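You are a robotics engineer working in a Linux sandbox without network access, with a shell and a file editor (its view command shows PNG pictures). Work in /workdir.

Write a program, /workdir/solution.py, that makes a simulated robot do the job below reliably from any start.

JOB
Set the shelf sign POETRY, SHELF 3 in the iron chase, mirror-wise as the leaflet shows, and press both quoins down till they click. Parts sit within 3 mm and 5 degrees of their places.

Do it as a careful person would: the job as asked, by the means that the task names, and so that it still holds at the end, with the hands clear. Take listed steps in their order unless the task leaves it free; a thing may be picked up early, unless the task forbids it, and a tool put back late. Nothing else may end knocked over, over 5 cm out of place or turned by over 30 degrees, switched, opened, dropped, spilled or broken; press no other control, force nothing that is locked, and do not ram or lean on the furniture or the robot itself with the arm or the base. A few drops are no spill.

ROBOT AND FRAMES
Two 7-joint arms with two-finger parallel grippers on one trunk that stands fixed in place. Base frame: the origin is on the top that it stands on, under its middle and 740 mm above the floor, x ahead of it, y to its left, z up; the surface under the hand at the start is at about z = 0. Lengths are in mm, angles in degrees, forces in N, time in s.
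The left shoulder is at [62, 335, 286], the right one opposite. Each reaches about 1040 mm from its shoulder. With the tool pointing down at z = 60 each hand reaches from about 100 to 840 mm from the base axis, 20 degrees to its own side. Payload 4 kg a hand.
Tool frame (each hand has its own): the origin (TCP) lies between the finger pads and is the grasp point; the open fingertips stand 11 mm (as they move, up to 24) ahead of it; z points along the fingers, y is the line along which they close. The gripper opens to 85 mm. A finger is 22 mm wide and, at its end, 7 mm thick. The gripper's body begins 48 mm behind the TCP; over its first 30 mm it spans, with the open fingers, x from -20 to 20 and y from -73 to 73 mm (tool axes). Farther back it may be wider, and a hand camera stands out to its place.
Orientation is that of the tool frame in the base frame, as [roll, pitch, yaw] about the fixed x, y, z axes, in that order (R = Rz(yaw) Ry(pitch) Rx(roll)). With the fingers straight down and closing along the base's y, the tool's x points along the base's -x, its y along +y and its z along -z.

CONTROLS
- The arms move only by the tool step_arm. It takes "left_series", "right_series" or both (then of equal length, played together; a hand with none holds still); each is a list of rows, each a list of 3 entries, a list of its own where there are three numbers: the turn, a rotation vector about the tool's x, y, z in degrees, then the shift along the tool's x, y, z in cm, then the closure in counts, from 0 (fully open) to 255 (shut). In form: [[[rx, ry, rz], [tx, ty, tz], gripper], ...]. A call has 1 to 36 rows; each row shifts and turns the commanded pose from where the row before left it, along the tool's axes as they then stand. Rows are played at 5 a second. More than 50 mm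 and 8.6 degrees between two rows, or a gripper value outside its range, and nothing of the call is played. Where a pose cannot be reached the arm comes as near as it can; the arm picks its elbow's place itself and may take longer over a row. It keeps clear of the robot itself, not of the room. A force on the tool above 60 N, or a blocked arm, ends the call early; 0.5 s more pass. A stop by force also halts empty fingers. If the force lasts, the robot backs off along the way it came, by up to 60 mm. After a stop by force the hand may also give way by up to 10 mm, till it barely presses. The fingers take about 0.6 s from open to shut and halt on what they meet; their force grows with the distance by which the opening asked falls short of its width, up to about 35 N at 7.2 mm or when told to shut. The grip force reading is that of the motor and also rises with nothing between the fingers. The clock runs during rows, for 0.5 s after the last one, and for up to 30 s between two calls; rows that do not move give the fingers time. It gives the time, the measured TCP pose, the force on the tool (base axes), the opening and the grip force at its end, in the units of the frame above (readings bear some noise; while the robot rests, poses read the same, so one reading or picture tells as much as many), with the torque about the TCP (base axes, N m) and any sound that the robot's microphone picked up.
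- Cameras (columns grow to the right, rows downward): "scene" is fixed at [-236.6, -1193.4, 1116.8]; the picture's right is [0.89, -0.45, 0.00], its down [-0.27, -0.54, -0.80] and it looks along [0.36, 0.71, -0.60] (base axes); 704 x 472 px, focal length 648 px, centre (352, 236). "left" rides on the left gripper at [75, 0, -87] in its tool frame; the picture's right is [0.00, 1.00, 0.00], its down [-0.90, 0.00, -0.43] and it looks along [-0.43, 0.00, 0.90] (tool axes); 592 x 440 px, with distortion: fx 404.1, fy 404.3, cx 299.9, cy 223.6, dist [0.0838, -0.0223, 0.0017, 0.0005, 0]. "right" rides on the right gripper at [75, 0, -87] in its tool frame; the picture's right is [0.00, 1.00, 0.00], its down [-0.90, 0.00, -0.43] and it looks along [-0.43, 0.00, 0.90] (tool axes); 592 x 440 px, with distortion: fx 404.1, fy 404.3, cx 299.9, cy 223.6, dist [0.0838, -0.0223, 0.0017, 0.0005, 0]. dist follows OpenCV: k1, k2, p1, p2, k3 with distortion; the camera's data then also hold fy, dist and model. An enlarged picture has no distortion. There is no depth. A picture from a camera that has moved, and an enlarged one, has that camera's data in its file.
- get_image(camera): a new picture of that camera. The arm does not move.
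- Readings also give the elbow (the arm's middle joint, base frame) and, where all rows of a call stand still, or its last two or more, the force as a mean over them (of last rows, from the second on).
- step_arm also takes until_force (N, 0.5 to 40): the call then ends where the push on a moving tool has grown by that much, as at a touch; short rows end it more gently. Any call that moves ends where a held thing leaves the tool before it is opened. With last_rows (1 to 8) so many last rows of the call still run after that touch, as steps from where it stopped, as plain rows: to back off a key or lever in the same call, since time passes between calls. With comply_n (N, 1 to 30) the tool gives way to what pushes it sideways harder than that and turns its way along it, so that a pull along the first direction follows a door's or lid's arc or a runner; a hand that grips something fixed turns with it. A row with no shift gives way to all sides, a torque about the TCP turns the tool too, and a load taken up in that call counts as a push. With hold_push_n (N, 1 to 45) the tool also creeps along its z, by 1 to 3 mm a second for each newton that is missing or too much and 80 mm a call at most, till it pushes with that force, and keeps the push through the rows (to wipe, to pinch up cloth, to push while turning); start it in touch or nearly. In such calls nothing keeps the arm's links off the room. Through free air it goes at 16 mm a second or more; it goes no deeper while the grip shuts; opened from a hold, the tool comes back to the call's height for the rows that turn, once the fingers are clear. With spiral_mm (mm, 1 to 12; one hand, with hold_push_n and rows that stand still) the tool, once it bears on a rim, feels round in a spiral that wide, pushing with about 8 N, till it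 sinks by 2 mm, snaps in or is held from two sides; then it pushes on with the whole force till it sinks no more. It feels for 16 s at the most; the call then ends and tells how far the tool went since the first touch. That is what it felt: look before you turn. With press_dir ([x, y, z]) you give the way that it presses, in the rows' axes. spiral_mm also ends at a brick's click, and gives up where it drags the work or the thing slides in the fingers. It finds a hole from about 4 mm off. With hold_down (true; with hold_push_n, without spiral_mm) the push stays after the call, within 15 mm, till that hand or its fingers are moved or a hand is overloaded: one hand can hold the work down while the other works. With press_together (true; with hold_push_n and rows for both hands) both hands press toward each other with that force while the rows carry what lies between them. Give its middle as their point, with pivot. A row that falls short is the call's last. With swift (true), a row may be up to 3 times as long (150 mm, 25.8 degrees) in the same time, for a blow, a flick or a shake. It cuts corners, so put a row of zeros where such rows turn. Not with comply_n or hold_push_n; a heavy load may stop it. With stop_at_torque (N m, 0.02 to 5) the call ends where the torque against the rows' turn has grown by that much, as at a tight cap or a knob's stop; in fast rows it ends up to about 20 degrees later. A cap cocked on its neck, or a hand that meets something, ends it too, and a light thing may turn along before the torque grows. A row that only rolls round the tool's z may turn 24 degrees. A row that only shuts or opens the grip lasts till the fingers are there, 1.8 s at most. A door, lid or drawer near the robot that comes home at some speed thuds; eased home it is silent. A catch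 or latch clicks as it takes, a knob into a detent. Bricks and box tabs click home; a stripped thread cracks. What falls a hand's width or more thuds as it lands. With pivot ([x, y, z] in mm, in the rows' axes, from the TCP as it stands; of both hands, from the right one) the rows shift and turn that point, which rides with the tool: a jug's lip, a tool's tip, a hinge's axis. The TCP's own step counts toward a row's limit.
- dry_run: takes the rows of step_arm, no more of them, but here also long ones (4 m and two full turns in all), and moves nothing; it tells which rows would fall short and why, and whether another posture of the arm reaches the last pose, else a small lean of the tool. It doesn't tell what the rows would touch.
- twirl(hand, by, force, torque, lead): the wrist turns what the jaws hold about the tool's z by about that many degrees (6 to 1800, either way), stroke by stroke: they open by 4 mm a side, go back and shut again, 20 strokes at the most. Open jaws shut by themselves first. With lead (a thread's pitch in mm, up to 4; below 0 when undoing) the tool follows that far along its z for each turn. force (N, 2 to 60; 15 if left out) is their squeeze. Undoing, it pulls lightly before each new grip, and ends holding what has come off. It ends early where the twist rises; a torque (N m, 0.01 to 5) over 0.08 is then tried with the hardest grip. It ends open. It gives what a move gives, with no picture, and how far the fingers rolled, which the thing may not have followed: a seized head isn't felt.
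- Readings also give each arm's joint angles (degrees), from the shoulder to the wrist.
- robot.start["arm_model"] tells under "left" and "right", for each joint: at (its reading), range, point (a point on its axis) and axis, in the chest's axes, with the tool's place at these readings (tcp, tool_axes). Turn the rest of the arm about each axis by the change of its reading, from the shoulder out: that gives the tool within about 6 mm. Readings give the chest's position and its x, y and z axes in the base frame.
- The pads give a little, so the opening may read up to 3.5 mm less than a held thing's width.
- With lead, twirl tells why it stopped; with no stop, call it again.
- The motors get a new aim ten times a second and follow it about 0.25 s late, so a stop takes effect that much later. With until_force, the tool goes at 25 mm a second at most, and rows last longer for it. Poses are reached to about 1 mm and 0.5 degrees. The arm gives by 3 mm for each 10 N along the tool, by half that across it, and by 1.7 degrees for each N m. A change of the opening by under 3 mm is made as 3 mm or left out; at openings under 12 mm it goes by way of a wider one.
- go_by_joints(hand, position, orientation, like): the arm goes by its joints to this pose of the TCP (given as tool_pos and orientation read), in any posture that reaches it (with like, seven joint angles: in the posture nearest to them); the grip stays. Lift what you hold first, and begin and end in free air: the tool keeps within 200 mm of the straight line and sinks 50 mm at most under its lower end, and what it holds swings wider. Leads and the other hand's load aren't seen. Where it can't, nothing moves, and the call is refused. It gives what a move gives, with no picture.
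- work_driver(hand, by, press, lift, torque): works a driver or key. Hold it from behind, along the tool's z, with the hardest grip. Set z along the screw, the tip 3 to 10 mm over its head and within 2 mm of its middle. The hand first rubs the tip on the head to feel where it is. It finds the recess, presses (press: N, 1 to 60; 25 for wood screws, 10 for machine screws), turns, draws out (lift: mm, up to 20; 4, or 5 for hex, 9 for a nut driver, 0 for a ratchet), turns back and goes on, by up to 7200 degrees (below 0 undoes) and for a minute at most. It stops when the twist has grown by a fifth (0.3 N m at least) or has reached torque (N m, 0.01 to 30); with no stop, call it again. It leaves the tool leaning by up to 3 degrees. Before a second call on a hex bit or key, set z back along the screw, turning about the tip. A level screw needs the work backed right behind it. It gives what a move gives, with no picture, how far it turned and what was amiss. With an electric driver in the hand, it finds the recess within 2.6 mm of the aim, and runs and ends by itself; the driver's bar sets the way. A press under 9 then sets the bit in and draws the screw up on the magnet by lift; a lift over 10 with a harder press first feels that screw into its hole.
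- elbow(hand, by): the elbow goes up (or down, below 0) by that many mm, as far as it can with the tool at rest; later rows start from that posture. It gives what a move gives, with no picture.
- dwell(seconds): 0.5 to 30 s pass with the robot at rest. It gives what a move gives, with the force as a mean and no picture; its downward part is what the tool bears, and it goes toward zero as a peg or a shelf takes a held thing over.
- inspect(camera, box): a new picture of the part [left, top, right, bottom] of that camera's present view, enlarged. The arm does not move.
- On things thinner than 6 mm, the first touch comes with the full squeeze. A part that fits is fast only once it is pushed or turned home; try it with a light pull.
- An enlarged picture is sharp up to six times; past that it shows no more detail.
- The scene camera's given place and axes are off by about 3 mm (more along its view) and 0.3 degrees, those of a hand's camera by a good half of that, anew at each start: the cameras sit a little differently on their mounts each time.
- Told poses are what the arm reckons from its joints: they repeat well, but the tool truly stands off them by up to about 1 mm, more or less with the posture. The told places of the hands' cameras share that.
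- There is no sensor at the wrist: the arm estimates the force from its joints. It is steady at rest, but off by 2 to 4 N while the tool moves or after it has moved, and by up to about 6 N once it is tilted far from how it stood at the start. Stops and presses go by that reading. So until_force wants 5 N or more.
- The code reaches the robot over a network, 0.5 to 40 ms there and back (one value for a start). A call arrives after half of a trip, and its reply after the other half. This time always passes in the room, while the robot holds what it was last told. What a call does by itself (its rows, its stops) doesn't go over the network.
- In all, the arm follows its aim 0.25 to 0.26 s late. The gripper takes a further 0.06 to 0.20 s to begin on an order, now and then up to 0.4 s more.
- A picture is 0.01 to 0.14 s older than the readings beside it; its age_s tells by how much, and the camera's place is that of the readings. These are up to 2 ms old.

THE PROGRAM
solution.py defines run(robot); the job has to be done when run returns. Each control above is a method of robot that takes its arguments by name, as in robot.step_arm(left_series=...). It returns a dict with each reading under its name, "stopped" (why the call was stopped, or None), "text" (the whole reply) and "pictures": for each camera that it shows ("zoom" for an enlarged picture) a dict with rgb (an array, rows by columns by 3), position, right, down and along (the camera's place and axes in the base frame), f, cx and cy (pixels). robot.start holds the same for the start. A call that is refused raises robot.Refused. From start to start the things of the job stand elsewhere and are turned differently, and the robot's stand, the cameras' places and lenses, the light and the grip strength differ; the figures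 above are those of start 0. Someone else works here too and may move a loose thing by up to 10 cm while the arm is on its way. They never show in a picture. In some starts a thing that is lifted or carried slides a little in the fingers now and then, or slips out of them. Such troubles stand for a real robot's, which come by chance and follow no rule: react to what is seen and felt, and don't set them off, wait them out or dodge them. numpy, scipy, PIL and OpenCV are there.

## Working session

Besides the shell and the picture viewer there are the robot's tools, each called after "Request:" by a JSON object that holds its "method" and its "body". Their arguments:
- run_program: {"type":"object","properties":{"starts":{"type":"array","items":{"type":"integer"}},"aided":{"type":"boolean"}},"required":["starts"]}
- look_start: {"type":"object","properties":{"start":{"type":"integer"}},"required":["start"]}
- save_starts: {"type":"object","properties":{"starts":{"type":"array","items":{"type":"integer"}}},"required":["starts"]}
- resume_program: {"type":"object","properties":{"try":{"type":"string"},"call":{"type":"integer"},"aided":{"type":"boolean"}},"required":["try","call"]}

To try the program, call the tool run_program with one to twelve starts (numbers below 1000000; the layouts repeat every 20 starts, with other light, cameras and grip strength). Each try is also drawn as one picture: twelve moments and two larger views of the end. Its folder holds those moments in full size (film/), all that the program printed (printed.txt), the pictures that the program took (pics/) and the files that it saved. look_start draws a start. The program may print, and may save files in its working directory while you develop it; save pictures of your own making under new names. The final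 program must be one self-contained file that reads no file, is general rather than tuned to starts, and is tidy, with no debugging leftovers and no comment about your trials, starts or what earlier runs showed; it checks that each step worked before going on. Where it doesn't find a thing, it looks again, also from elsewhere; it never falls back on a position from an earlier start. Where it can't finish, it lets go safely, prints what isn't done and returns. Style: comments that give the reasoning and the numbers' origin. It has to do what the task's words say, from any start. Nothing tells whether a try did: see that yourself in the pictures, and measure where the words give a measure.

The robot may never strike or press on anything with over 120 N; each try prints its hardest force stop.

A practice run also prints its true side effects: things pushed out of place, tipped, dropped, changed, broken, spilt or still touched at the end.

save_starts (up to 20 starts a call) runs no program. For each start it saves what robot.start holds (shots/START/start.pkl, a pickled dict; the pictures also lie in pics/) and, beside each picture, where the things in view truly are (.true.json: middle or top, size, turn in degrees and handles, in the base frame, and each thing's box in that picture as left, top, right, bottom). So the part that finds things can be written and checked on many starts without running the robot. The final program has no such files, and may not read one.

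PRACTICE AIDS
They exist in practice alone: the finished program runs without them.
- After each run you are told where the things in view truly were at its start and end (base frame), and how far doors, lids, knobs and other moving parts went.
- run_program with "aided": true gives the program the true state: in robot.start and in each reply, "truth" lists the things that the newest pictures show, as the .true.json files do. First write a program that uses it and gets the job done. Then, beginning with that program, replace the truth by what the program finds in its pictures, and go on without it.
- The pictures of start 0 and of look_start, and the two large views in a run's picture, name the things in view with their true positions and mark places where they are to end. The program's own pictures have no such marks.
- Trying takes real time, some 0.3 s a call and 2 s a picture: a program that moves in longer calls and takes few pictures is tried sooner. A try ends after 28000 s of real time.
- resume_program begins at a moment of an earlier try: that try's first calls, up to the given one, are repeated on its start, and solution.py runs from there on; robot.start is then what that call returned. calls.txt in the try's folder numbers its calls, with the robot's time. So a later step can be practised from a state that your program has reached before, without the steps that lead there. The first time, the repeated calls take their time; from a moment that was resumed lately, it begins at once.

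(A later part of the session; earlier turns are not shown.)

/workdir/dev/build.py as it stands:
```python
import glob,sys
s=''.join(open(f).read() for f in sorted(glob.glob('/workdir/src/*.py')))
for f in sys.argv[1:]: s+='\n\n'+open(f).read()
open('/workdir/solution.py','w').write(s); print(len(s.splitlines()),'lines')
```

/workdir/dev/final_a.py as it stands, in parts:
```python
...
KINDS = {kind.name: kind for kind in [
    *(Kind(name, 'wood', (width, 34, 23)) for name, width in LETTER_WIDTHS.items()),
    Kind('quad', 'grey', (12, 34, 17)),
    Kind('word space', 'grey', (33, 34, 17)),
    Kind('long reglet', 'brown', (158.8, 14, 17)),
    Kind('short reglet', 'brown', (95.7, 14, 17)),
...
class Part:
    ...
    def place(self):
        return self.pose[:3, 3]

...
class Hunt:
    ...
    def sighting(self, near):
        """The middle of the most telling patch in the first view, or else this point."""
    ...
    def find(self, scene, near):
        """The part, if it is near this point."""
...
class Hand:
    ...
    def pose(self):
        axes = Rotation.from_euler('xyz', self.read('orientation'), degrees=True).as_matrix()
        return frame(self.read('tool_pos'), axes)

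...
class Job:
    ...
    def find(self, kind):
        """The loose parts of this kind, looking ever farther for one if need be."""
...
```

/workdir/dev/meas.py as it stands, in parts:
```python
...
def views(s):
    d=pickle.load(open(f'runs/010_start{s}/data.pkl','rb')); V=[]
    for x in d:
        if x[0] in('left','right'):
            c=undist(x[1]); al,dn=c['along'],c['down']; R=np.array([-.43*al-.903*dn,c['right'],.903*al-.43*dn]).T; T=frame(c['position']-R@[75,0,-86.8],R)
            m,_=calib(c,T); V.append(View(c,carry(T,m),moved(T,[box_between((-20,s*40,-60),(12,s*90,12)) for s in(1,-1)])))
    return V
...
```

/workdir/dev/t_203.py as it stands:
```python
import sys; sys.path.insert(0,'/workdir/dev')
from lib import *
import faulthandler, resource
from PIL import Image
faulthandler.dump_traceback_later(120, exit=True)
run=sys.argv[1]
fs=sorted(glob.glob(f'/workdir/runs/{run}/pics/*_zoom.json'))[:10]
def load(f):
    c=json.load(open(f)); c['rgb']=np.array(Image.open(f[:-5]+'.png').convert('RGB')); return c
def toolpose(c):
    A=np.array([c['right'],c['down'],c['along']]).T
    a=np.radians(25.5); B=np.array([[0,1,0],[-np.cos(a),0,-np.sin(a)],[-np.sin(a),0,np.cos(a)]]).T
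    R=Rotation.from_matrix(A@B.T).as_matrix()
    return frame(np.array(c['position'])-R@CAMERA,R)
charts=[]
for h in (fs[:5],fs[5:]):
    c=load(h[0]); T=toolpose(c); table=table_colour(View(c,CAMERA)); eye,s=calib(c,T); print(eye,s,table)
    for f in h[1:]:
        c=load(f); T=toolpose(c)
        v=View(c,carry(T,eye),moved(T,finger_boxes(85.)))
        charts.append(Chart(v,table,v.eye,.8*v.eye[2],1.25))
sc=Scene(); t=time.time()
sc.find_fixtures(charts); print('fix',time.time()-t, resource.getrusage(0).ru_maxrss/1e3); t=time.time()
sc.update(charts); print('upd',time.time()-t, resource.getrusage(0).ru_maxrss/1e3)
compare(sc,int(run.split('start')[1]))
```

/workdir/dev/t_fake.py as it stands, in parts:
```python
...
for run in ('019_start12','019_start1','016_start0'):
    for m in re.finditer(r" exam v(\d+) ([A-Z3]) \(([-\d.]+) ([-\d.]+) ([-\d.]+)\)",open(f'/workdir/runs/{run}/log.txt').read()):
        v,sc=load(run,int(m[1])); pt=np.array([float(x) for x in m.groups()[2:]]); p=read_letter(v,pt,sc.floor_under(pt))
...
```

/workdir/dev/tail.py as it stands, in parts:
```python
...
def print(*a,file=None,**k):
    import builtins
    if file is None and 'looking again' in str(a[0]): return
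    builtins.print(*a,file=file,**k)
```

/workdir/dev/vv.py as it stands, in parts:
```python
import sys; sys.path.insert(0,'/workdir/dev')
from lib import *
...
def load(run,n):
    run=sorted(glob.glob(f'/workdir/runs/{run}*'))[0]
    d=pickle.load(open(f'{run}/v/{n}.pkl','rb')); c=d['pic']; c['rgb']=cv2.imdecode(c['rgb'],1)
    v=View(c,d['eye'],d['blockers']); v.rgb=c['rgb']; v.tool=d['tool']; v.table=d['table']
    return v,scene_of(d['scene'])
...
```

View /workdir/view/a.png

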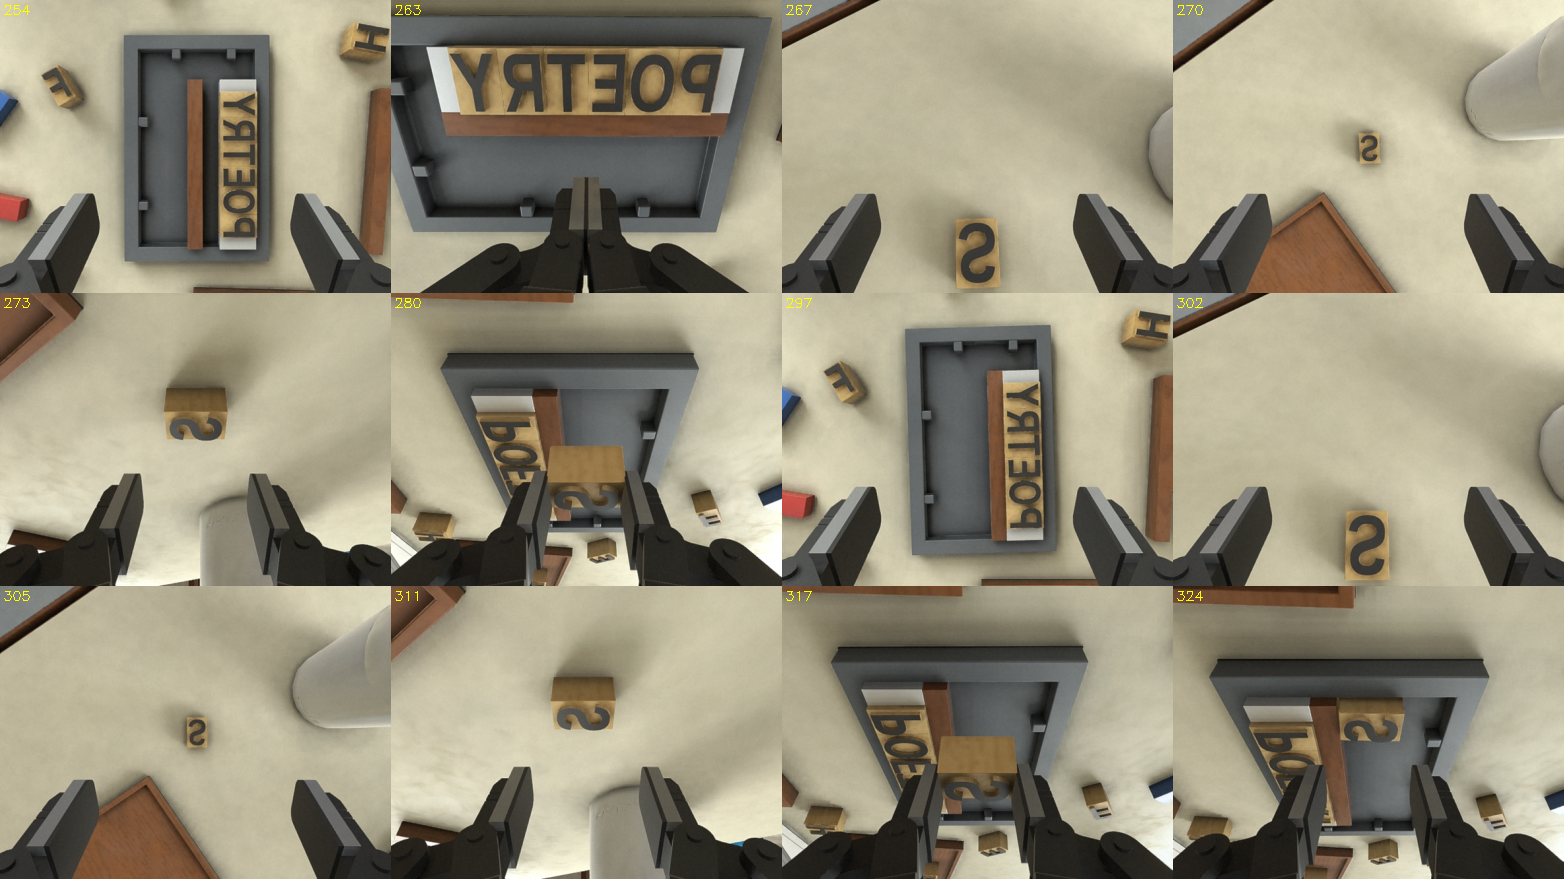

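```bash
cd /workdir; for s in 200 201 202 204 205 206 207 208 209; do python3 dev/t_203.py 040_start$s | tail -1; done; ls dev; grep -l HUNT runs/03[5-9]*/log.txt | head -20
```

```text
200 missing {} extra [] trays 2 leaf ([569.0, 112.0], -0.9) err [1.36 0.72] [2.04 2.27] ['chase [-1.5  0.1] 0.0']
201 missing {} extra [] trays 2 leaf ([562.0, -39.0], 0.4) err [1.54 0.73] [2.61 1.89] ['chase [ 2.1 -0. ] 0.1', 'word space [ 1.6  0.1 -0.5] 90']
202 missing {} extra [] trays 2 leaf ([566.0, 89.0], 1.5) err [1.49 0.91] [2.37 3.03] ['chase [0.9 0.6] -0.4', 'word space [ 1.3 -0.5 -0.5] 88']
204 missing {} extra [] trays 2 leaf ([572.0, -19.0], -0.1) err [2.37 0.91] [3.76 3.16] ['chase [-1.1 -1.9] -0.0', 'quad [-2.9 -1.8 -0.5] 0', 'P [-0.1  3.  -0.5] 1', 'S [-1.4  3.5 -0.5] 0']
205 missing {} extra [] trays 2 leaf ([559.0, -76.0], -1.3) err [1.69 0.79] [2.6  1.94] ['chase [-0.3  1.3] -0.3', 'H [ 1.2  1.2 -0.5] 180']
206 missing {} extra [] trays 2 leaf ([518.0, 42.0], -0.3) err [1.85 0.66] [2.94 2.42] ['chase [-1.   1.8] -0.3']
207 missing {} extra [] trays 2 leaf ([515.0, 86.0], -0.1) err [2.61 0.98] [4.75 3.67] ['chase [-4.   0.8] -0.2', 'quad [-3.   0.3 -0.5] 2', 'E [-3.1  0.3 -0.5] 1', 'T [-4.7  0.6 -0.5] 0', 'long reglet [-2.9  1.  -0.5] 0', 'H [-3.9  1.  -0.5] 0', 'E [-3.1 -0.2 -0.5] 0', 'L [-3.8 -0.5 -0.5] 0', 'F [-4.5  0.1 -0.5] 0', 'word space [-4.3 -0.1 -0.5] 2']
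208 missing {} extra [] trays 2 leaf ([572.0, -69.0], 0.0) err [1.67 1.06] [3.09 2.  ] ['chase [-0.2  2.4] -0.4', 'E [ 0.5  3.1 -0.5] 1']
209 missing {} extra [] trays 2 leaf ([575.0, 31.0], -0.0) err [2.36 1.12] [4.06 2.88] ['chase [ 1.7 -1. ] 0.0', 'H [ 2.3  0.3 -0.5] 179', 'F [ 2.8 -2.9 -0.5] 0', 'word space [ 1.4 -2.8 -0.5] 89']
__pycache__
base0.py
build.py
collect.py
colstat.py
exp_drag.py
exp_drop.py
exp_open.py
exp_post.py
exp_short.py
exp_slip.py
exp_tip.py
fin.sh
final_a.py
fing.py
glyphs.pkl
glyphs.py
lib.py
m1.py
m2.py
meas.py
meas2.py
meas3.py
mont.py
mosaic.py
par.sh
pdrop.txt
rect.py
resume.txt
scenes
sum.sh
t1.py
t2.py
t3.py
t4.py
t5.py
t6.py
t_203.py
t_col.py
t_fake.py
t_fake2.py
t_hold.py
t_hunt.py
t_mem.py
t_plan.py
t_r.py
t_s.py
t_survey.py
tail.py
verify.py
vv.py
runs/036_start59/log.txt
runs/036_start60/log.txt
runs/036_start61/log.txt
runs/036_start62/log.txt
runs/036_start63/log.txt
runs/036_start64/log.txt
runs/037_start65/log.txt
runs/037_start66/log.txt
runs/037_start67/log.txt
runs/037_start68/log.txt
runs/037_start69/log.txt
runs/037_start70/log.txt
runs/039_start68/log.txt
```

```bash
cd /workdir; cat dev/t_hunt.py; grep -h HUNT runs/036_start59/log.txt runs/037_start66/log.txt | head
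```

```text
from vv import *
runs=sys.argv[1:]; ims=[]; labs=[]
for run in runs:
  run,_,sel=run.partition(':')
  for ci,c in enumerate(pickle.load(open(glob.glob(f'/workdir/runs/{run}*')[0]+'/cases.pkl','rb'))):
    if sel and str(ci) not in sel.split(','): continue
    t0=time.time(); vs=[load(run,n) for n in c['views']]; sc=vs[0][1]; vs=[v for v,_ in vs]; k=KINDS[c['kind']]; tr=np.array(c['truth']['centre'])
    sc.loose=[p for p in sc.loose if not(p.kind is k and np.linalg.norm(p.place-tr)<5)]
    h=Hunt(sc,k,[(vs[0],vs[0].table)],c['drop'][:3,3]); pt=h.sighting(c['drop'][:3,3])
    print(run,ci,k.name,'drop',c['drop'][:2,3]-tr[:2],'sight',None if pt is None else pt[:2]-tr[:2],c['truth']['yaw'],c['truth']['tilt'])
    if pt is None: pt=c['drop'][:3,3]
    h=Hunt(sc,k,[(v,v.table) for v in vs],pt); t1=time.time()
    p=h.find(sc,pt)
    if p is None: print('   none'); continue
    P=p.pose; print('    %.2f'%h.score,P[:3,3]-tr,'up',P[:3,2],'hx %.0f'%heading(P[:3,0]),'cs',[round(float(k.outline.contour_score(v,P)),2) for v in vs],'t',round(t1-t0,1),round(time.time()-t1,1))
    for v in vs[1:4:2]:
        im=draw(v.rgb,v,k.outline,P); u=np.clip(v.project(tr).astype(int),(140,110),(452,330)); ims.append(im[u[1]-110:u[1]+110,u[0]-140:u[0]+140].copy()); labs.append(f'{ci} {k.name}')
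mont(ims,6,'/workdir/view/a.png',labels=labs)
 HUNT #39 v12-16 quad (416.8 -327.1 0.0) -> (393.7 -348.9 12.0)h92.6up(0.2 1.0 -0.0) 0.82(0.0 0.0)3.7
 HUNT #105 v25-29 P (348.9 -141.4 0.0) -> (303.7 -144.9 11.5)h-49.3up(-0.0 -0.0 -1.0) 0.76(0.0 0.0)1.0
 HUNT #131 v31-35 P (303.7 -144.9 0.0) -> (281.1 -199.2 11.5)h-42.1up(-0.0 -0.0 -1.0) 0.73(0.0 0.0)0.4
 HUNT #163 v38-42 P (249.4 -210.3 0.0) -> (250.2 -209.6 17.0)h-100.0up(1.0 -0.2 -0.0) 0.68(0.0 0.0)0.6
 HUNT #494 v101-105 word space (348.5 61.2 0.0) -> (390.6 109.5 25.2)h92.8up(-0.0 0.7 0.7) 0.85(0.0 0.0)0.5
 HUNT #580 v116-120 3 (346.6 -14.0 0.0) -> (299.2 -95.3 11.5)h113.5up(-0.0 -0.0 -1.0) 0.78(0.0 0.0)0.2
 HUNT #613 v123-127 3 (279.9 -120.7 0.0) -> (280.3 -119.8 11.5)h-64.5up(-0.0 -0.0 -1.0) 0.76(0.0 0.0)0.8
 HUNT #642 v129-133 3 (279.8 -149.9 0.0) -> (280.3 -149.4 17.0)h83.9up(1.0 -0.1 0.0) 0.74(0.0 0.0)0.7
 HUNT #762 v148-152 short reglet (376.4 41.2 0.0) -> (380.4 4.7 36.0)h130.7 0.76(0.0 0.0)0.4
 HUNT #904 v174-178 red quoin (312.4 17.2 0.0) -> (273.7 17.3 10.4)h87.6 0.88(0.0 0.0)0.1
```

```bash
cd /workdir; cat > dev/t_rehunt.py <<'EOF'
import sys,re; sys.path.insert(0,'/workdir/dev')
from vv import *
import resource
for run in sys.argv[1:]:
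    for l in open(f'/workdir/runs/{run}/log.txt'):
        m=re.match(r' HUNT #\d+ v(\d+)-(\d+) (.*?) \((.*?)\) -> (.*)',l)
        if not m: continue
        a,b,k,pl,res=m.groups(); pl=np.array(pl.split(),float); k=KINDS[k]
        vs=[load(run,n) for n in range(int(a),int(b)+1)]; sc=vs[-1][1]; views=[(v,v.table) for v,_ in vs]
        near=Hunt(sc,k,views[:1],pl).sighting(pl); p=Hunt(sc,k,views,near).find(sc,near)
        print(run[-2:],k.name,res[:24],'|',p and (p.place.round(1),p.pose.dtype))
print(resource.getrusage(0).ru_maxrss/1e3)
EOF
python3 dev/t_rehunt.py 036_start59 037_start66; python3 dev/build.py; wc -l solution.py; awk 'length>100' solution.py | wc -l; python3 -m pyflakes solution.py 2>&1 | head; diff dev/final_a.py solution.py
```

```text
59 quad (393.7 -348.9 12.0)h92.6 | (array([ 393.1, -348.9,   12. ]), dtype('float64'))
59 P (303.7 -144.9 11.5)h-49. | (array([ 303.7, -144.9,   11.5]), dtype('float64'))
59 P (281.1 -199.2 11.5)h-42. | (array([ 281. , -199.2,   11.5]), dtype('float64'))
59 P (250.2 -209.6 17.0)h-100 | (array([ 250.2, -209.8,   17. ]), dtype('float64'))
59 word space (390.6 109.5 25.2)h92.8u | (array([390.5, 109.4,  25.1]), dtype('float64'))
59 3 (299.2 -95.3 11.5)h113.5 | (array([299.1, -95.3,  11.5]), dtype('float64'))
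59 3 (280.3 -119.8 11.5)h-64. | (array([ 280.4, -119.8,   11.5]), dtype('float64'))
59 3 (280.3 -149.4 17.0)h83.9 | (array([ 280.4, -149.4,   17. ]), dtype('float64'))
59 short reglet (380.4 4.7 36.0)h130.7 0 | (array([380.4,   4.6,  35.9]), dtype('float64'))
59 red quoin (273.7 17.3 10.4)h87.6 0 | (array([273.6,  17.3,  10.4]), dtype('float64'))
66 P (393.6 -106.9 17.0)h97.9 | (array([ 393.8, -106.8,   17. ]), dtype('float64'))
66 P (490.1 -210.5 17.0)h-161 | (array([ 490.1, -210.5,   17. ]), dtype('float64'))
66 E (390.6 345.0 17.5)h-15.4 | (array([390.4, 344.9,  17.5]), dtype('float64'))
66 quad (327.3 66.6 36.2)h91.3 0 | (array([327.2,  66.6,  36.1]), dtype('float64'))
66 L (276.1 52.5 15.5)h-78.9  | (array([276.2,  52.5,  15.5]), dtype('float64'))
2213.952
2161 lines
2161 solution.py
0
python3.13: No module named pyflakes
145,146c145,147
<         inside = (pixels > 2) & (pixels < np.array(self.colour.shape[1::-1]) - 3)
<         return inside.all(-1) & ~behind(self.blockers + list(blockers), self.eye, points, margin)
---
>         seen = ((pixels > 2) & (pixels < np.array(self.colour.shape[1::-1]) - 3)).all(-1)
>         seen[seen] = ~behind(self.blockers + list(blockers), self.eye, points[seen], margin)
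>         return seen
456c457,458
<     x, y = np.meshgrid(middle[0] + steps, middle[1] + steps)
---
>     # Single precision is ample, and a survey holds eight grids of 440000 cells at once.
>     x, y = np.meshgrid(np.float32(middle[0] + steps), np.float32(middle[1] + steps))
471c473
<         colour = view.colour_at(self.points) - (*table, 0)
---
>         colour = view.colour_at(self.points) - np.float32([*table, 0])
481c483
<         warm, yellow, self.light = colour.transpose(2, 0, 1)
---
>         warm, yellow, self.light = cv2.split(colour)
518c520
<         middle, size, angle = cv2.minAreaRect(np.float32(self.points[mask][:, :2]))
---
>         middle, size, angle = cv2.minAreaRect(self.points[mask][:, :2].copy())
541,542c543,544
<         middle, reach = self.points.mean((0, 1)), np.ptp(self.points[..., 0]) / 2
<         return self.view.sees(points).all() and np.abs(points - middle)[:, :2].max() < reach
---
>         inside = (points > self.points[0, 0]) & (points < self.points[-1, -1])
>         return self.view.sees(points).all() and inside[:, :2].all()
```

```bash
cd /workdir; sed -e "s/print(run\[-2:\],k.name,res\[:24\],'|',p and (p.place.round(1),p.pose.dtype))/s=dict(l.split(':') for l in open('\/proc\/self\/status')); import gc; print(k.name,s['VmRSS'].strip(),s['VmHWM'].strip(),'live hunts',sum(type(o).__name__=='Hunt' for o in gc.get_objects()))/" dev/t_rehunt.py > dev/t_rehunt2.py; python3 dev/t_rehunt2.py 037_start66
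```

```text
P 304424 kB 304424 kB live hunts 1
P 452292 kB 452292 kB live hunts 2
E 478152 kB 478152 kB live hunts 2
quad 597256 kB 597256 kB live hunts 3
L 742344 kB 742344 kB live hunts 4
742.248
```

Request:
{"method": "run_program", "body": {"starts": [210,211,212,213,214,215,216,217,218,219]}}

```text
start 210: the program ran to its end; ended at 748 s after 605 calls; force stops 0; side effects: none; picture: runs/041_start210/film.png
truly, at the start (base frame, mm): iron chase middle [326.0, -73.0, 8.0], turned 85.0 degrees; narrow quad middle [409.0, 149.0, 15.0], turned -73.0 degrees; letter p block middle [125.0, -248.0, 12.0], turned 73.0 degrees; letter o block middle [442.0, -13.0, 12.0], turned 39.0 degrees; letter e block middle [245.0, 309.0, 12.0], turned -80.0 degrees; letter t block middle [499.0, -505.0, 12.0], turned 180.0 degrees; letter r block middle [241.0, -266.0, 12.0], turned 163.0 degrees; letter y block middle [398.0, -261.0, 18.0], turned -10.0 degrees; narrow quad middle [458.0, -201.0, 9.0], turned 172.0 degrees; long reglet middle [529.0, 211.0, 9.0], turned -85.0 degrees; letter s block middle [439.0, -507.0, 12.0], turned -105.0 degrees; letter h block middle [465.0, 195.0, 18.0], turned 80.0 degrees; letter e block middle [214.0, 100.0, 12.0], turned 28.0 degrees; letter l block middle [381.0, 293.0, 18.0], turned 95.0 degrees; letter f block middle [533.0, -229.0, 12.0], turned -7.0 degrees; word space block middle [285.0, 224.0, 9.0], turned 19.0 degrees
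truly, at the end (base frame, mm): iron chase middle [326.0, -73.0, 8.0], turned 85.0 degrees; narrow quad middle [295.0, 18.0, 13.0], turned -95.0 degrees; letter p block middle [293.0, 2.0, 16.0], turned 85.0 degrees; letter o block middle [291.0, -21.0, 16.0], turned -95.0 degrees; letter e block middle [289.0, -44.0, 16.0], turned 85.0 degrees; letter t block middle [288.0, -64.0, 16.0], turned 85.0 degrees; letter r block middle [286.0, -87.0, 16.0], turned 85.0 degrees; letter y block middle [284.0, -110.0, 16.0], turned 85.0 degrees; narrow quad middle [282.0, -128.0, 13.0], turned 85.0 degrees; long reglet middle [360.0, -61.0, 13.0], turned -95.0 degrees; letter s block middle [342.0, 9.0, 16.0], turned 85.0 degrees; letter h block middle [340.0, -15.0, 16.0], turned 85.0 degrees; letter e block middle [338.0, -37.0, 16.0], turned 85.0 degrees; letter l block middle [336.0, -56.0, 16.0], turned 85.0 degrees; letter f block middle [335.0, -75.0, 16.0], turned 85.0 degrees; word space block middle [333.0, -101.0, 13.0], turned 85.0 degrees
the 3 is not where it was; looking again

start 211: the program ran to its end; ended at 690 s after 549 calls; force stops 0; side effects: none; picture: runs/041_start211/film.png
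truly, at the start (base frame, mm): iron chase middle [373.0, -46.0, 8.0], turned -88.0 degrees; narrow quad middle [311.0, 180.0, 9.0], turned -99.0 degrees; letter p block middle [627.0, -269.0, 12.0], turned -45.0 degrees; letter o block middle [229.0, -38.0, 12.0], turned -177.0 degrees; letter e block middle [324.0, 121.0, 12.0], turned 30.0 degrees; letter t block middle [153.0, 29.0, 12.0], turned -39.0 degrees; letter r block middle [394.0, -476.0, 12.0], turned -25.0 degrees; letter y block middle [513.0, -149.0, 12.0], turned -88.0 degrees; narrow quad middle [204.0, -405.0, 9.0], turned -26.0 degrees; long reglet middle [512.0, -37.0, 9.0], turned -91.0 degrees; letter s block middle [385.0, -390.0, 18.0], turned 50.0 degrees; letter h block middle [640.0, 258.0, 12.0], turned 48.0 degrees; letter e block middle [283.0, 392.0, 12.0], turned 161.0 degrees; letter l block middle [263.0, 39.0, 12.0], turned 114.0 degrees; letter f block middle [252.0, 118.0, 12.0], turned 129.0 degrees; word space block middle [215.0, 304.0, 9.0], turned -68.0 degrees
truly, at the end (base frame, mm): iron chase middle [373.0, -47.0, 8.0], turned -88.0 degrees; narrow quad middle [415.0, -134.0, 13.0], turned -88.0 degrees; letter p block middle [414.0, -117.0, 16.0], turned -88.0 degrees; letter o block middle [414.0, -94.0, 16.0], turned -88.0 degrees; letter e block middle [413.0, -72.0, 16.0], turned -88.0 degrees; letter t block middle [412.0, -51.0, 16.0], turned -88.0 degrees; letter r block middle [411.0, -29.0, 16.0], turned -88.0 degrees; letter y block middle [411.0, -5.0, 16.0], turned -88.0 degrees; narrow quad middle [410.0, 13.0, 13.0], turned 92.0 degrees; long reglet middle [340.0, -63.0, 13.0], turned -88.0 degrees; letter s block middle [367.0, -130.0, 16.0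], turned -88.0 degrees; letter h block middle [366.0, -106.0, 16.0], turned -88.0 degrees; letter e block middle [365.0, -84.0, 16.0], turned -88.0 degrees; letter l block middle [365.0, -65.0, 16.0], turned -88.0 degrees; letter f block middle [364.0, -46.0, 16.0], turned -88.0 degrees; word space block middle [363.0, -20.0, 13.0], turned -88.0 degrees

start 212: the program ran to its end; ended at 866 s after 710 calls; force stops 0; side effects: none; picture: runs/041_start212/film.png
truly, at the start (base frame, mm): iron chase middle [365.0, -20.0, 8.0], turned -90.0 degrees; narrow quad middle [532.0, 132.0, 9.0], turned 164.0 degrees; letter p block middle [527.0, -190.0, 12.0], turned -41.0 degrees; letter o block middle [420.0, -246.0, 18.0], turned 167.0 degrees; letter e block middle [214.0, 184.0, 12.0], turned -170.0 degrees; letter t block middle [504.0, -440.0, 12.0], turned 144.0 degrees; letter r block middle [516.0, -124.0, 12.0], turned 100.0 degrees; letter y block middle [472.0, -364.0, 18.0], turned 57.0 degrees; narrow quad middle [403.0, -198.0, 15.0], turned -13.0 degrees; long reglet middle [162.0, 86.0, 9.0], turned -26.0 degrees; letter s block middle [392.0, -331.0, 18.0], turned 82.0 degrees; letter h block middle [270.0, 398.0, 12.0], turned -64.0 degrees; letter e block middle [307.0, 128.0, 12.0], turned 79.0 degrees; letter l block middle [442.0, 282.0, 18.0], turned -5.0 degrees; letter f block middle [478.0, 16.0, 12.0], turned 104.0 degrees; word space block middle [225.0, -39.0, 9.0], turned -3.0 degrees
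truly, at the end (base frame, mm): iron chase middle [365.0, -20.0, 8.0], turned -90.0 degrees; narrow quad middle [404.0, 38.0, 13.0], turned 90.0 degrees; letter p block middle [404.0, -92.0, 16.0], turned -90.0 degrees; letter o block middle [404.0, -69.0, 16.0], turned -90.0 degrees; letter e block middle [356.0, -57.0, 16.0], turned -90.0 degrees; letter t block middle [404.0, -26.0, 16.0], turned -90.0 degrees; letter r block middle [404.0, -3.0, 16.0], turned -90.0 degrees; letter y block middle [404.0, 20.0, 16.0], turned -90.0 degrees; narrow quad middle [404.0, -109.0, 13.0], turned -90.0 degrees; long reglet middle [332.0, -35.0, 13.0], turned -90.0 degrees; letter s block middle [356.0, -103.0, 16.0], turned -90.0 degrees; letter h block middle [356.0, -79.0, 16.0], turned -90.0 degrees; letter e block middle [404.0, -46.0, 16.0], turned -90.0 degrees; letter l block middle [356.0, -38.0, 16.0], turned -90.0 degrees; letter f block middle [356.0, -19.0, 16.0], turned -90.0 degrees; word space block middle [356.0, 7.0, 13.0], turned -90.0 degrees
the right hand stopped: stopped in row 8 (right hand): the held thing left the tool; the commanded pose is now the measured one; looking again
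the right hand stopped: stopped in row 1 (right hand): the held thing left the tool; the commanded pose is now the measured one; looking again

start 213: the program ran to its end; ended at 731 s after 569 calls; force stops 0; side effects: none; picture: runs/041_start213/film.png
truly, at the start (base frame, mm): iron chase middle [368.0, 42.0, 8.0], turned -89.0 degrees; narrow quad middle [641.0, 251.0, 9.0], turned -152.0 degrees; letter p block middle [385.0, -266.0, 18.0], turned 14.0 degrees; letter o block middle [251.0, -282.0, 12.0], turned -75.0 degrees; letter e block middle [507.0, 148.0, 12.0], turned -127.0 degrees; letter t block middle [199.0, -64.0, 12.0], turned 12.0 degrees; letter r block middle [450.0, -214.0, 18.0], turned -60.0 degrees; letter y block middle [311.0, -390.0, 12.0], turned 164.0 degrees; narrow quad middle [576.0, -341.0, 9.0], turned 127.0 degrees; long reglet middle [490.0, 28.0, 9.0], turned -88.0 degrees; letter s block middle [312.0, -238.0, 12.0], turned -132.0 degrees; letter h block middle [214.0, 18.0, 12.0], turned -80.0 degrees; letter e block middle [555.0, 341.0, 12.0], turned -178.0 degrees; letter l block middle [232.0, 224.0, 12.0], turned -34.0 degrees; letter f block middle [529.0, 209.0, 12.0], turned -118.0 degrees; word space block middle [296.0, 248.0, 9.0], turned -168.0 degrees
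truly, at the end (base frame, mm): iron chase middle [369.0, 42.0, 8.0], turned -89.0 degrees; narrow quad middle [407.0, 100.0, 13.0], turned -89.0 degrees; letter p block middle [408.0, -30.0, 16.0], turned -89.0 degrees; letter o block middle [408.0, -7.0, 16.0], turned -89.0 degrees; letter e block middle [408.0, 16.0, 16.0], turned -89.0 degrees; letter t block middle [407.0, 36.0, 16.0], turned -89.0 degrees; letter r block middle [407.0, 59.0, 16.0], turned -89.0 degrees; letter y block middle [407.0, 82.0, 16.0], turned -89.0 degrees; narrow quad middle [408.0, -47.0, 13.0], turned -89.0 degrees; long reglet middle [384.0, 27.0, 13.0], turned -89.0 degrees; letter s block middle [360.0, -42.0, 16.0], turned -89.0 degrees; letter h block middle [360.0, -18.0, 16.0], turned -89.0 degrees; letter e block middle [360.0, 5.0, 16.0], turned -89.0 degrees; letter l block middle [360.0, 24.0, 16.0], turned -89.0 degrees; letter f block middle [359.0, 42.0, 16.0], turned -89.0 degrees; word space block middle [359.0, 68.0, 13.0], turned -89.0 degrees

start 214: the program ran to its end; ended at 927 s after 747 calls; force stops 0; side effects: none; picture: runs/041_start214/film.png
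truly, at the start (base frame, mm): iron chase middle [330.0, 78.0, 8.0], turned -91.0 degrees; narrow quad middle [493.0, 180.0, 9.0], turned -90.0 degrees; letter p block middle [503.0, -298.0, 12.0], turned 123.0 degrees; letter o block middle [138.0, -103.0, 12.0], turned -90.0 degrees; letter e block middle [83.0, 136.0, 12.0], turned 34.0 degrees; letter t block middle [84.0, 51.0, 12.0], turned 28.0 degrees; letter r block middle [239.0, -179.0, 12.0], turned 112.0 degrees; letter y block middle [413.0, -95.0, 18.0], turned 103.0 degrees; narrow quad middle [201.0, -91.0, 9.0], turned 107.0 degrees; long reglet middle [431.0, 112.0, 9.0], turned -89.0 degrees; letter s block middle [487.0, -111.0, 12.0], turned 76.0 degrees; letter h block middle [549.0, 394.0, 12.0], turned -136.0 degrees; letter e block middle [268.0, 237.0, 12.0], turned 10.0 degrees; letter l block middle [403.0, 395.0, 18.0], turned -42.0 degrees; letter f block middle [268.0, 319.0, 12.0], turned 167.0 degrees; word space block middle [193.0, 332.0, 9.0], turned 1.0 degrees
truly, at the end (base frame, mm): iron chase middle [330.0, 78.0, 8.0], turned -91.0 degrees; narrow quad middle [370.0, 135.0, 13.0], turned -91.0 degrees; letter p block middle [368.0, 5.0, 16.0], turned -91.0 degrees; letter o block middle [368.0, 28.0, 16.0], turned -91.0 degrees; letter e block middle [320.0, 41.0, 16.0], turned -91.0 degrees; letter t block middle [369.0, 71.0, 16.0], turned -91.0 degrees; letter r block middle [370.0, 94.0, 16.0], turned -91.0 degrees; letter y block middle [370.0, 117.0, 16.0], turned -91.0 degrees; narrow quad middle [368.0, -12.0, 13.0], turned 89.0 degrees; long reglet middle [345.0, 62.0, 13.0], turned -91.0 degrees; letter s block middle [320.0, -5.0, 16.0], turned -91.0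 degrees; letter h block middle [320.0, 19.0, 16.0], turned -91.0 degrees; letter e block middle [369.0, 51.0, 16.0], turned -91.0 degrees; letter l block middle [321.0, 60.0, 16.0], turned -91.0 degrees; letter f block middle [321.0, 79.0, 16.0], turned -91.0 degrees; word space block middle [322.0, 105.0, 13.0], turned 89.0 degrees
the left hand stopped: stopped in row 8 (left hand): the held thing left the tool; the commanded pose is now the measured one; looking again
the right hand stopped: stopped in row 5 (right hand): the held thing left the tool; the commanded pose is now the measured one; looking again
the long reglet is not where it was; looking again

start 215: the program ran to its end; ended at 668 s after 548 calls; force stops 0; side effects: none; picture: runs/041_start215/film.png
truly, at the start (base frame, mm): iron chase middle [366.0, -74.0, 8.0], turned -86.0 degrees; narrow quad middle [421.0, 177.0, 15.0], turned -92.0 degrees; letter p block middle [425.0, -512.0, 12.0], turned -34.0 degrees; letter o block middle [515.0, -190.0, 12.0], turned 96.0 degrees; letter e block middle [159.0, 144.0, 12.0], turned -67.0 degrees; letter t block middle [243.0, 2.0, 12.0], turned -24.0 degrees; letter r block middle [457.0, -326.0, 18.0], turned 105.0 degrees; letter y block middle [231.0, -240.0, 12.0], turned -8.0 degrees; narrow quad middle [412.0, -359.0, 15.0], turned -161.0 degrees; long reglet middle [480.0, -70.0, 9.0], turned -89.0 degrees; letter s block middle [531.0, -274.0, 12.0], turned -161.0 degrees; letter h block middle [486.0, 80.0, 12.0], turned -1.0 degrees; letter e block middle [151.0, -83.0, 12.0], turned 108.0 degrees; letter l block middle [569.0, 177.0, 12.0], turned -135.0 degrees; letter f block middle [238.0, -55.0,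 12.0], turned -128.0 degrees; word space block middle [241.0, -139.0, 9.0], turned -18.0 degrees
truly, at the end (base frame, mm): iron chase middle [367.0, -74.0, 8.0], turned -86.0 degrees; narrow quad middle [412.0, -160.0, 13.0], turned 94.0 degrees; letter p block middle [411.0, -143.0, 16.0], turned -86.0 degrees; letter o block middle [409.0, -120.0, 16.0], turned -86.0 degrees; letter e block middle [407.0, -98.0, 16.0], turned -86.0 degrees; letter t block middle [406.0, -77.0, 16.0], turned -86.0 degrees; letter r block middle [404.0, -54.0, 16.0], turned -86.0 degrees; letter y block middle [402.0, -31.0, 16.0], turned -86.0 degrees; narrow quad middle [401.0, -13.0, 13.0], turned -86.0 degrees; long reglet middle [382.0, -88.0, 13.0], turned -86.0 degrees; letter s block middle [363.0, -158.0, 16.0], turned -86.0 degrees; letter h block middle [362.0, -134.0, 16.0], turned -86.0 degrees; letter e block middle [360.0, -111.0, 16.0], turned -86.0 degrees; letter l block middle [359.0, -93.0, 16.0], turned -86.0 degrees; letter f block middle [357.0, -74.0, 16.0], turned -86.0 degrees; word space block middle [355.0, -48.0, 13.0], turned -86.0 degrees

start 216: the program ran to its end; ended at 797 s after 611 calls; force stops 0; side effects: none; picture: runs/041_start216/film.png
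truly, at the start (base frame, mm): iron chase middle [365.0, 80.0, 8.0], turned -90.0 degrees; narrow quad middle [315.0, 316.0, 9.0], turned 167.0 degrees; letter p block middle [529.0, 170.0, 12.0], turned -19.0 degrees; letter o block middle [476.0, -263.0, 18.0], turned 175.0 degrees; letter e block middle [254.0, 378.0, 12.0], turned 162.0 degrees; letter r block middle [301.0, -238.0, 12.0], turned 95.0 degrees; letter y block middle [578.0, -270.0, 12.0], turned -76.0 degrees; narrow quad middle [304.0, -350.0, 9.0], turned -14.0 degrees; long reglet middle [471.0, 108.0, 9.0], turned -93.0 degrees; letter s block middle [543.0, -181.0, 12.0], turned -20.0 degrees; letter h block middle [324.0, 555.0, 12.0], turned -9.0 degrees; letter e block middle [222.0, 436.0, 12.0], turned 0.0 degrees; letter f block middle [307.0, 246.0, 12.0], turned 64.0 degrees; word space block middle [159.0, 339.0, 9.0], turned 93.0 degrees; figure three block middle [226.0, 26.0, 12.0], turned 48.0 degrees; long reglet middle [539.0, -36.0, 9.0], turned -89.0 degrees
truly, at the end (base frame, mm): iron chase middle [365.0, 80.0, 8.0], turned -90.0 degrees; narrow quad middle [404.0, -9.0, 13.0], turned 90.0 degrees; letter p block middle [404.0, 8.0, 16.0], turned -90.0 degrees; letter o block middle [404.0, 31.0, 16.0], turned -90.0 degrees; letter e block middle [404.0, 54.0, 16.0], turned -90.0 degrees; letter t block middle [404.0, 74.0, 16.0], turned -90.0 degrees; letter r block middle [404.0, 97.0, 16.0], turned -90.0 degrees; letter y block middle [404.0, 120.0, 16.0], turned -90.0 degrees; narrow quad middle [404.0, 138.0, 13.0], turned 90.0 degrees; long reglet middle [380.0, 65.0, 13.0], turned -90.0 degrees; letter s block middle [356.0, -3.0, 16.0], turned -90.0 degrees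; letter h block middle [356.0, 21.0, 16.0], turned -90.0 degrees; letter e block middle [356.0, 43.0, 16.0], turned -90.0 degrees; letter l block middle [356.0, 62.0, 16.0], turned -90.0 degrees; letter f block middle [356.0, 81.0, 16.0], turned -90.0 degrees; word space block middle [356.0, 107.0, 13.0], turned 90.0 degrees

start 217: the program ran to its end; ended at 710 s after 554 calls; force stops 0; side effects: none; picture: runs/041_start217/film.png
truly, at the start (base frame, mm): iron chase middle [315.0, -20.0, 8.0], turned -90.0 degrees; narrow quad middle [263.0, 270.0, 9.0], turned -43.0 degrees; letter p block middle [306.0, -501.0, 12.0], turned 33.0 degrees; letter o block middle [245.0, -435.0, 12.0], turned -26.0 degrees; letter e block middle [181.0, 22.0, 12.0], turned -32.0 degrees; letter t block middle [209.0, -69.0, 12.0], turned 63.0 degrees; letter r block middle [244.0, -359.0, 12.0], turned 74.0 degrees; letter y block middle [396.0, -389.0, 18.0], turned 97.0 degrees; narrow quad middle [216.0, -288.0, 9.0], turned -35.0 degrees; long reglet middle [424.0, 8.0, 9.0], turned -83.0 degrees; letter s block middle [151.0, -181.0, 12.0], turned 106.0 degrees; letter h block middle [189.0, 352.0, 12.0], turned 148.0 degrees; letter e block middle [225.0, 186.0, 12.0], turned -49.0 degrees; letter l block middle [343.0, 117.0, 12.0], turned -76.0 degrees; letter f block middle [470.0, 119.0, 12.0], turned 32.0 degrees; word space block middle [161.0, 274.0, 9.0], turned -32.0 degrees
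truly, at the end (base frame, mm): iron chase middle [315.0, -20.0, 8.0], turned -90.0 degrees; narrow quad middle [354.0, -109.0, 13.0], turned -90.0 degrees; letter p block middle [354.0, -92.0, 16.0], turned -90.0 degrees; letter o block middle [354.0, -69.0, 16.0], turned 90.0 degrees; letter e block middle [306.0, -57.0, 16.0], turned -90.0 degrees; letter t block middle [354.0, -26.0, 16.0], turned -90.0 degrees; letter r block middle [354.0, -4.0, 16.0], turned -90.0 degrees; letter y block middle [354.0, 20.0, 16.0], turned -90.0 degrees; narrow quad middle [354.0, 38.0, 13.0], turned -90.0 degrees; long reglet middle [330.0, -36.0, 13.0], turned -90.0 degrees; letter s block middle [306.0, -104.0, 16.0], turned -90.0 degrees; letter h block middle [306.0, -80.0, 16.0], turned -90.0 degrees; letter e block middle [354.0, -47.0, 16.0], turned -90.0 degrees; letter l block middle [306.0, -38.0, 16.0], turned -90.0 degrees; letter f block middle [306.0, -20.0, 16.0], turned -90.0 degrees; word space block middle [306.0, 6.0, 13.0], turned 90.0 degrees

start 218: the program ran to its end; ended at 862 s after 657 calls; force stops 0; side effects: none; picture: runs/041_start218/film.png
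truly, at the start (base frame, mm): iron chase middle [317.0, -30.0, 8.0], turned -93.0 degrees; narrow quad middle [197.0, 409.0, 9.0], turned -149.0 degrees; letter p block middle [494.0, -332.0, 12.0], turned 40.0 degrees; letter o block middle [134.0, -129.0, 12.0], turned -136.0 degrees; letter e block middle [596.0, 241.0, 12.0], turned -168.0 degrees; letter t block middle [193.0, -249.0, 12.0], turned -96.0 degrees; letter r block middle [277.0, -220.0, 12.0], turned 30.0 degrees; narrow quad middle [203.0, -75.0, 9.0], turned 68.0 degrees; long reglet middle [431.0, -42.0, 9.0], turned 89.0 degrees; letter s block middle [51.0, -211.0, 12.0], turned 78.0 degrees; letter h block middle [177.0, 132.0, 12.0], turned 116.0 degrees; letter e block middle [344.0, 323.0, 18.0], turned 64.0 degrees; letter l block middle [183.0, 236.0, 12.0], turned -13.0 degrees; letter f block middle [146.0, 298.0, 12.0], turned 104.0 degrees; word space block middle [86.0, 63.0, 9.0], turned -72.0 degrees; figure three block middle [201.0, -304.0, 12.0], turned 150.0 degrees
truly, at the end (base frame, mm): iron chase middle [317.0, -30.0, 8.0], turned -93.0 degrees; narrow quad middle [359.0, 26.0, 13.0], turned -93.0 degrees; letter p block middle [352.0, -104.0, 16.0], turned -93.0 degrees; letter o block middle [353.0, -81.0, 16.0], turned -93.0 degrees; letter e block middle [306.0, -67.0, 16.0], turned -93.0 degrees; letter t block middle [355.0, -38.0, 16.0], turned -93.0 degrees; letter r block middle [357.0, -15.0, 16.0], turned -93.0 degrees; letter y block middle [358.0, 8.0, 16.0], turned -93.0 degrees; narrow quad middle [351.0, -121.0, 13.0], turned 87.0 degrees; long reglet middle [331.0, -46.0, 13.0], turned 87.0 degrees; letter s block middle [304.0, -113.0, 16.0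], turned -93.0 degrees; letter h block middle [305.0, -89.0, 16.0], turned -93.0 degrees; letter e block middle [354.0, -59.0, 16.0], turned -93.0 degrees; letter l block middle [307.0, -48.0, 16.0], turned -93.0 degrees; letter f block middle [308.0, -29.0, 16.0], turned -93.0 degrees; word space block middle [309.0, -3.0, 13.0], turned -93.0 degrees
the right hand stopped: stopped in row 1 (right hand): the held thing left the tool; the commanded pose is now the measured one; looking again

start 219: the program ran to its end; ended at 872 s after 660 calls; force stops 0; side effects: none; picture: runs/041_start219/film.png
truly, at the start (base frame, mm): iron chase middle [359.0, 36.0, 8.0], turned -87.0 degrees; narrow quad middle [230.0, 93.0, 9.0], turned 121.0 degrees; letter p block middle [327.0, -172.0, 12.0], turned 152.0 degrees; letter o block middle [86.0, -117.0, 12.0], turned 119.0 degrees; letter e block middle [529.0, 242.0, 12.0], turned 174.0 degrees; letter t block middle [434.0, -467.0, 12.0], turned -4.0 degrees; letter r block middle [583.0, -318.0, 12.0], turned -86.0 degrees; letter y block middle [266.0, -141.0, 12.0], turned 119.0 degrees; narrow quad middle [417.0, -327.0, 15.0], turned 28.0 degrees; long reglet middle [141.0, 168.0, 9.0], turned 118.0 degrees; letter s block middle [474.0, -22.0, 12.0], turned -73.0 degrees; letter h block middle [189.0, 303.0, 12.0], turned 77.0 degrees; letter e block middle [308.0, 336.0, 12.0], turned -127.0 degrees; letter l block middle [406.0, 368.0, 18.0], turned 171.0 degrees; letter f block middle [296.0, 251.0, 12.0], turned -102.0 degrees; word space block middle [479.0, 122.0, 9.0], turned -77.0 degrees
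truly, at the end (base frame, mm): iron chase middle [359.0, 36.0, 8.0], turned -87.0 degrees; narrow quad middle [395.0, 96.0, 13.0], turned 93.0 degrees; letter p block middle [401.0, -34.0, 16.0], turned -87.0 degrees; letter o block middle [400.0, -11.0, 16.0], turned 93.0 degrees; letter e block middle [352.0, -2.0, 16.0], turned -87.0 degrees; letter t block middle [398.0, 32.0, 16.0], turned -87.0 degrees; letter r block middle [397.0, 54.0, 16.0], turned -87.0 degrees; letter y block middle [396.0, 78.0, 16.0], turned -87.0 degrees; narrow quad middle [402.0, -51.0, 13.0], turned 93.0 degrees; long reglet middle [327.0, 19.0, 13.0], turned -87.0 degrees; letter s block middle [354.0, -48.0, 16.0], turned -87.0 degrees; letter h block middle [353.0, -24.0, 16.0], turned -87.0 degrees; letter e block middle [399.0, 11.0, 16.0], turned -87.0 degrees; letter l block middle [351.0, 17.0, 16.0], turned -87.0 degrees; letter f block middle [350.0, 36.0, 16.0], turned -87.0 degrees; word space block middle [349.0, 62.0, 13.0], turned -87.0 degrees
the right hand stopped: stopped in row 3 (right hand): the held thing left the tool; the commanded pose is now the measured one; looking again
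```

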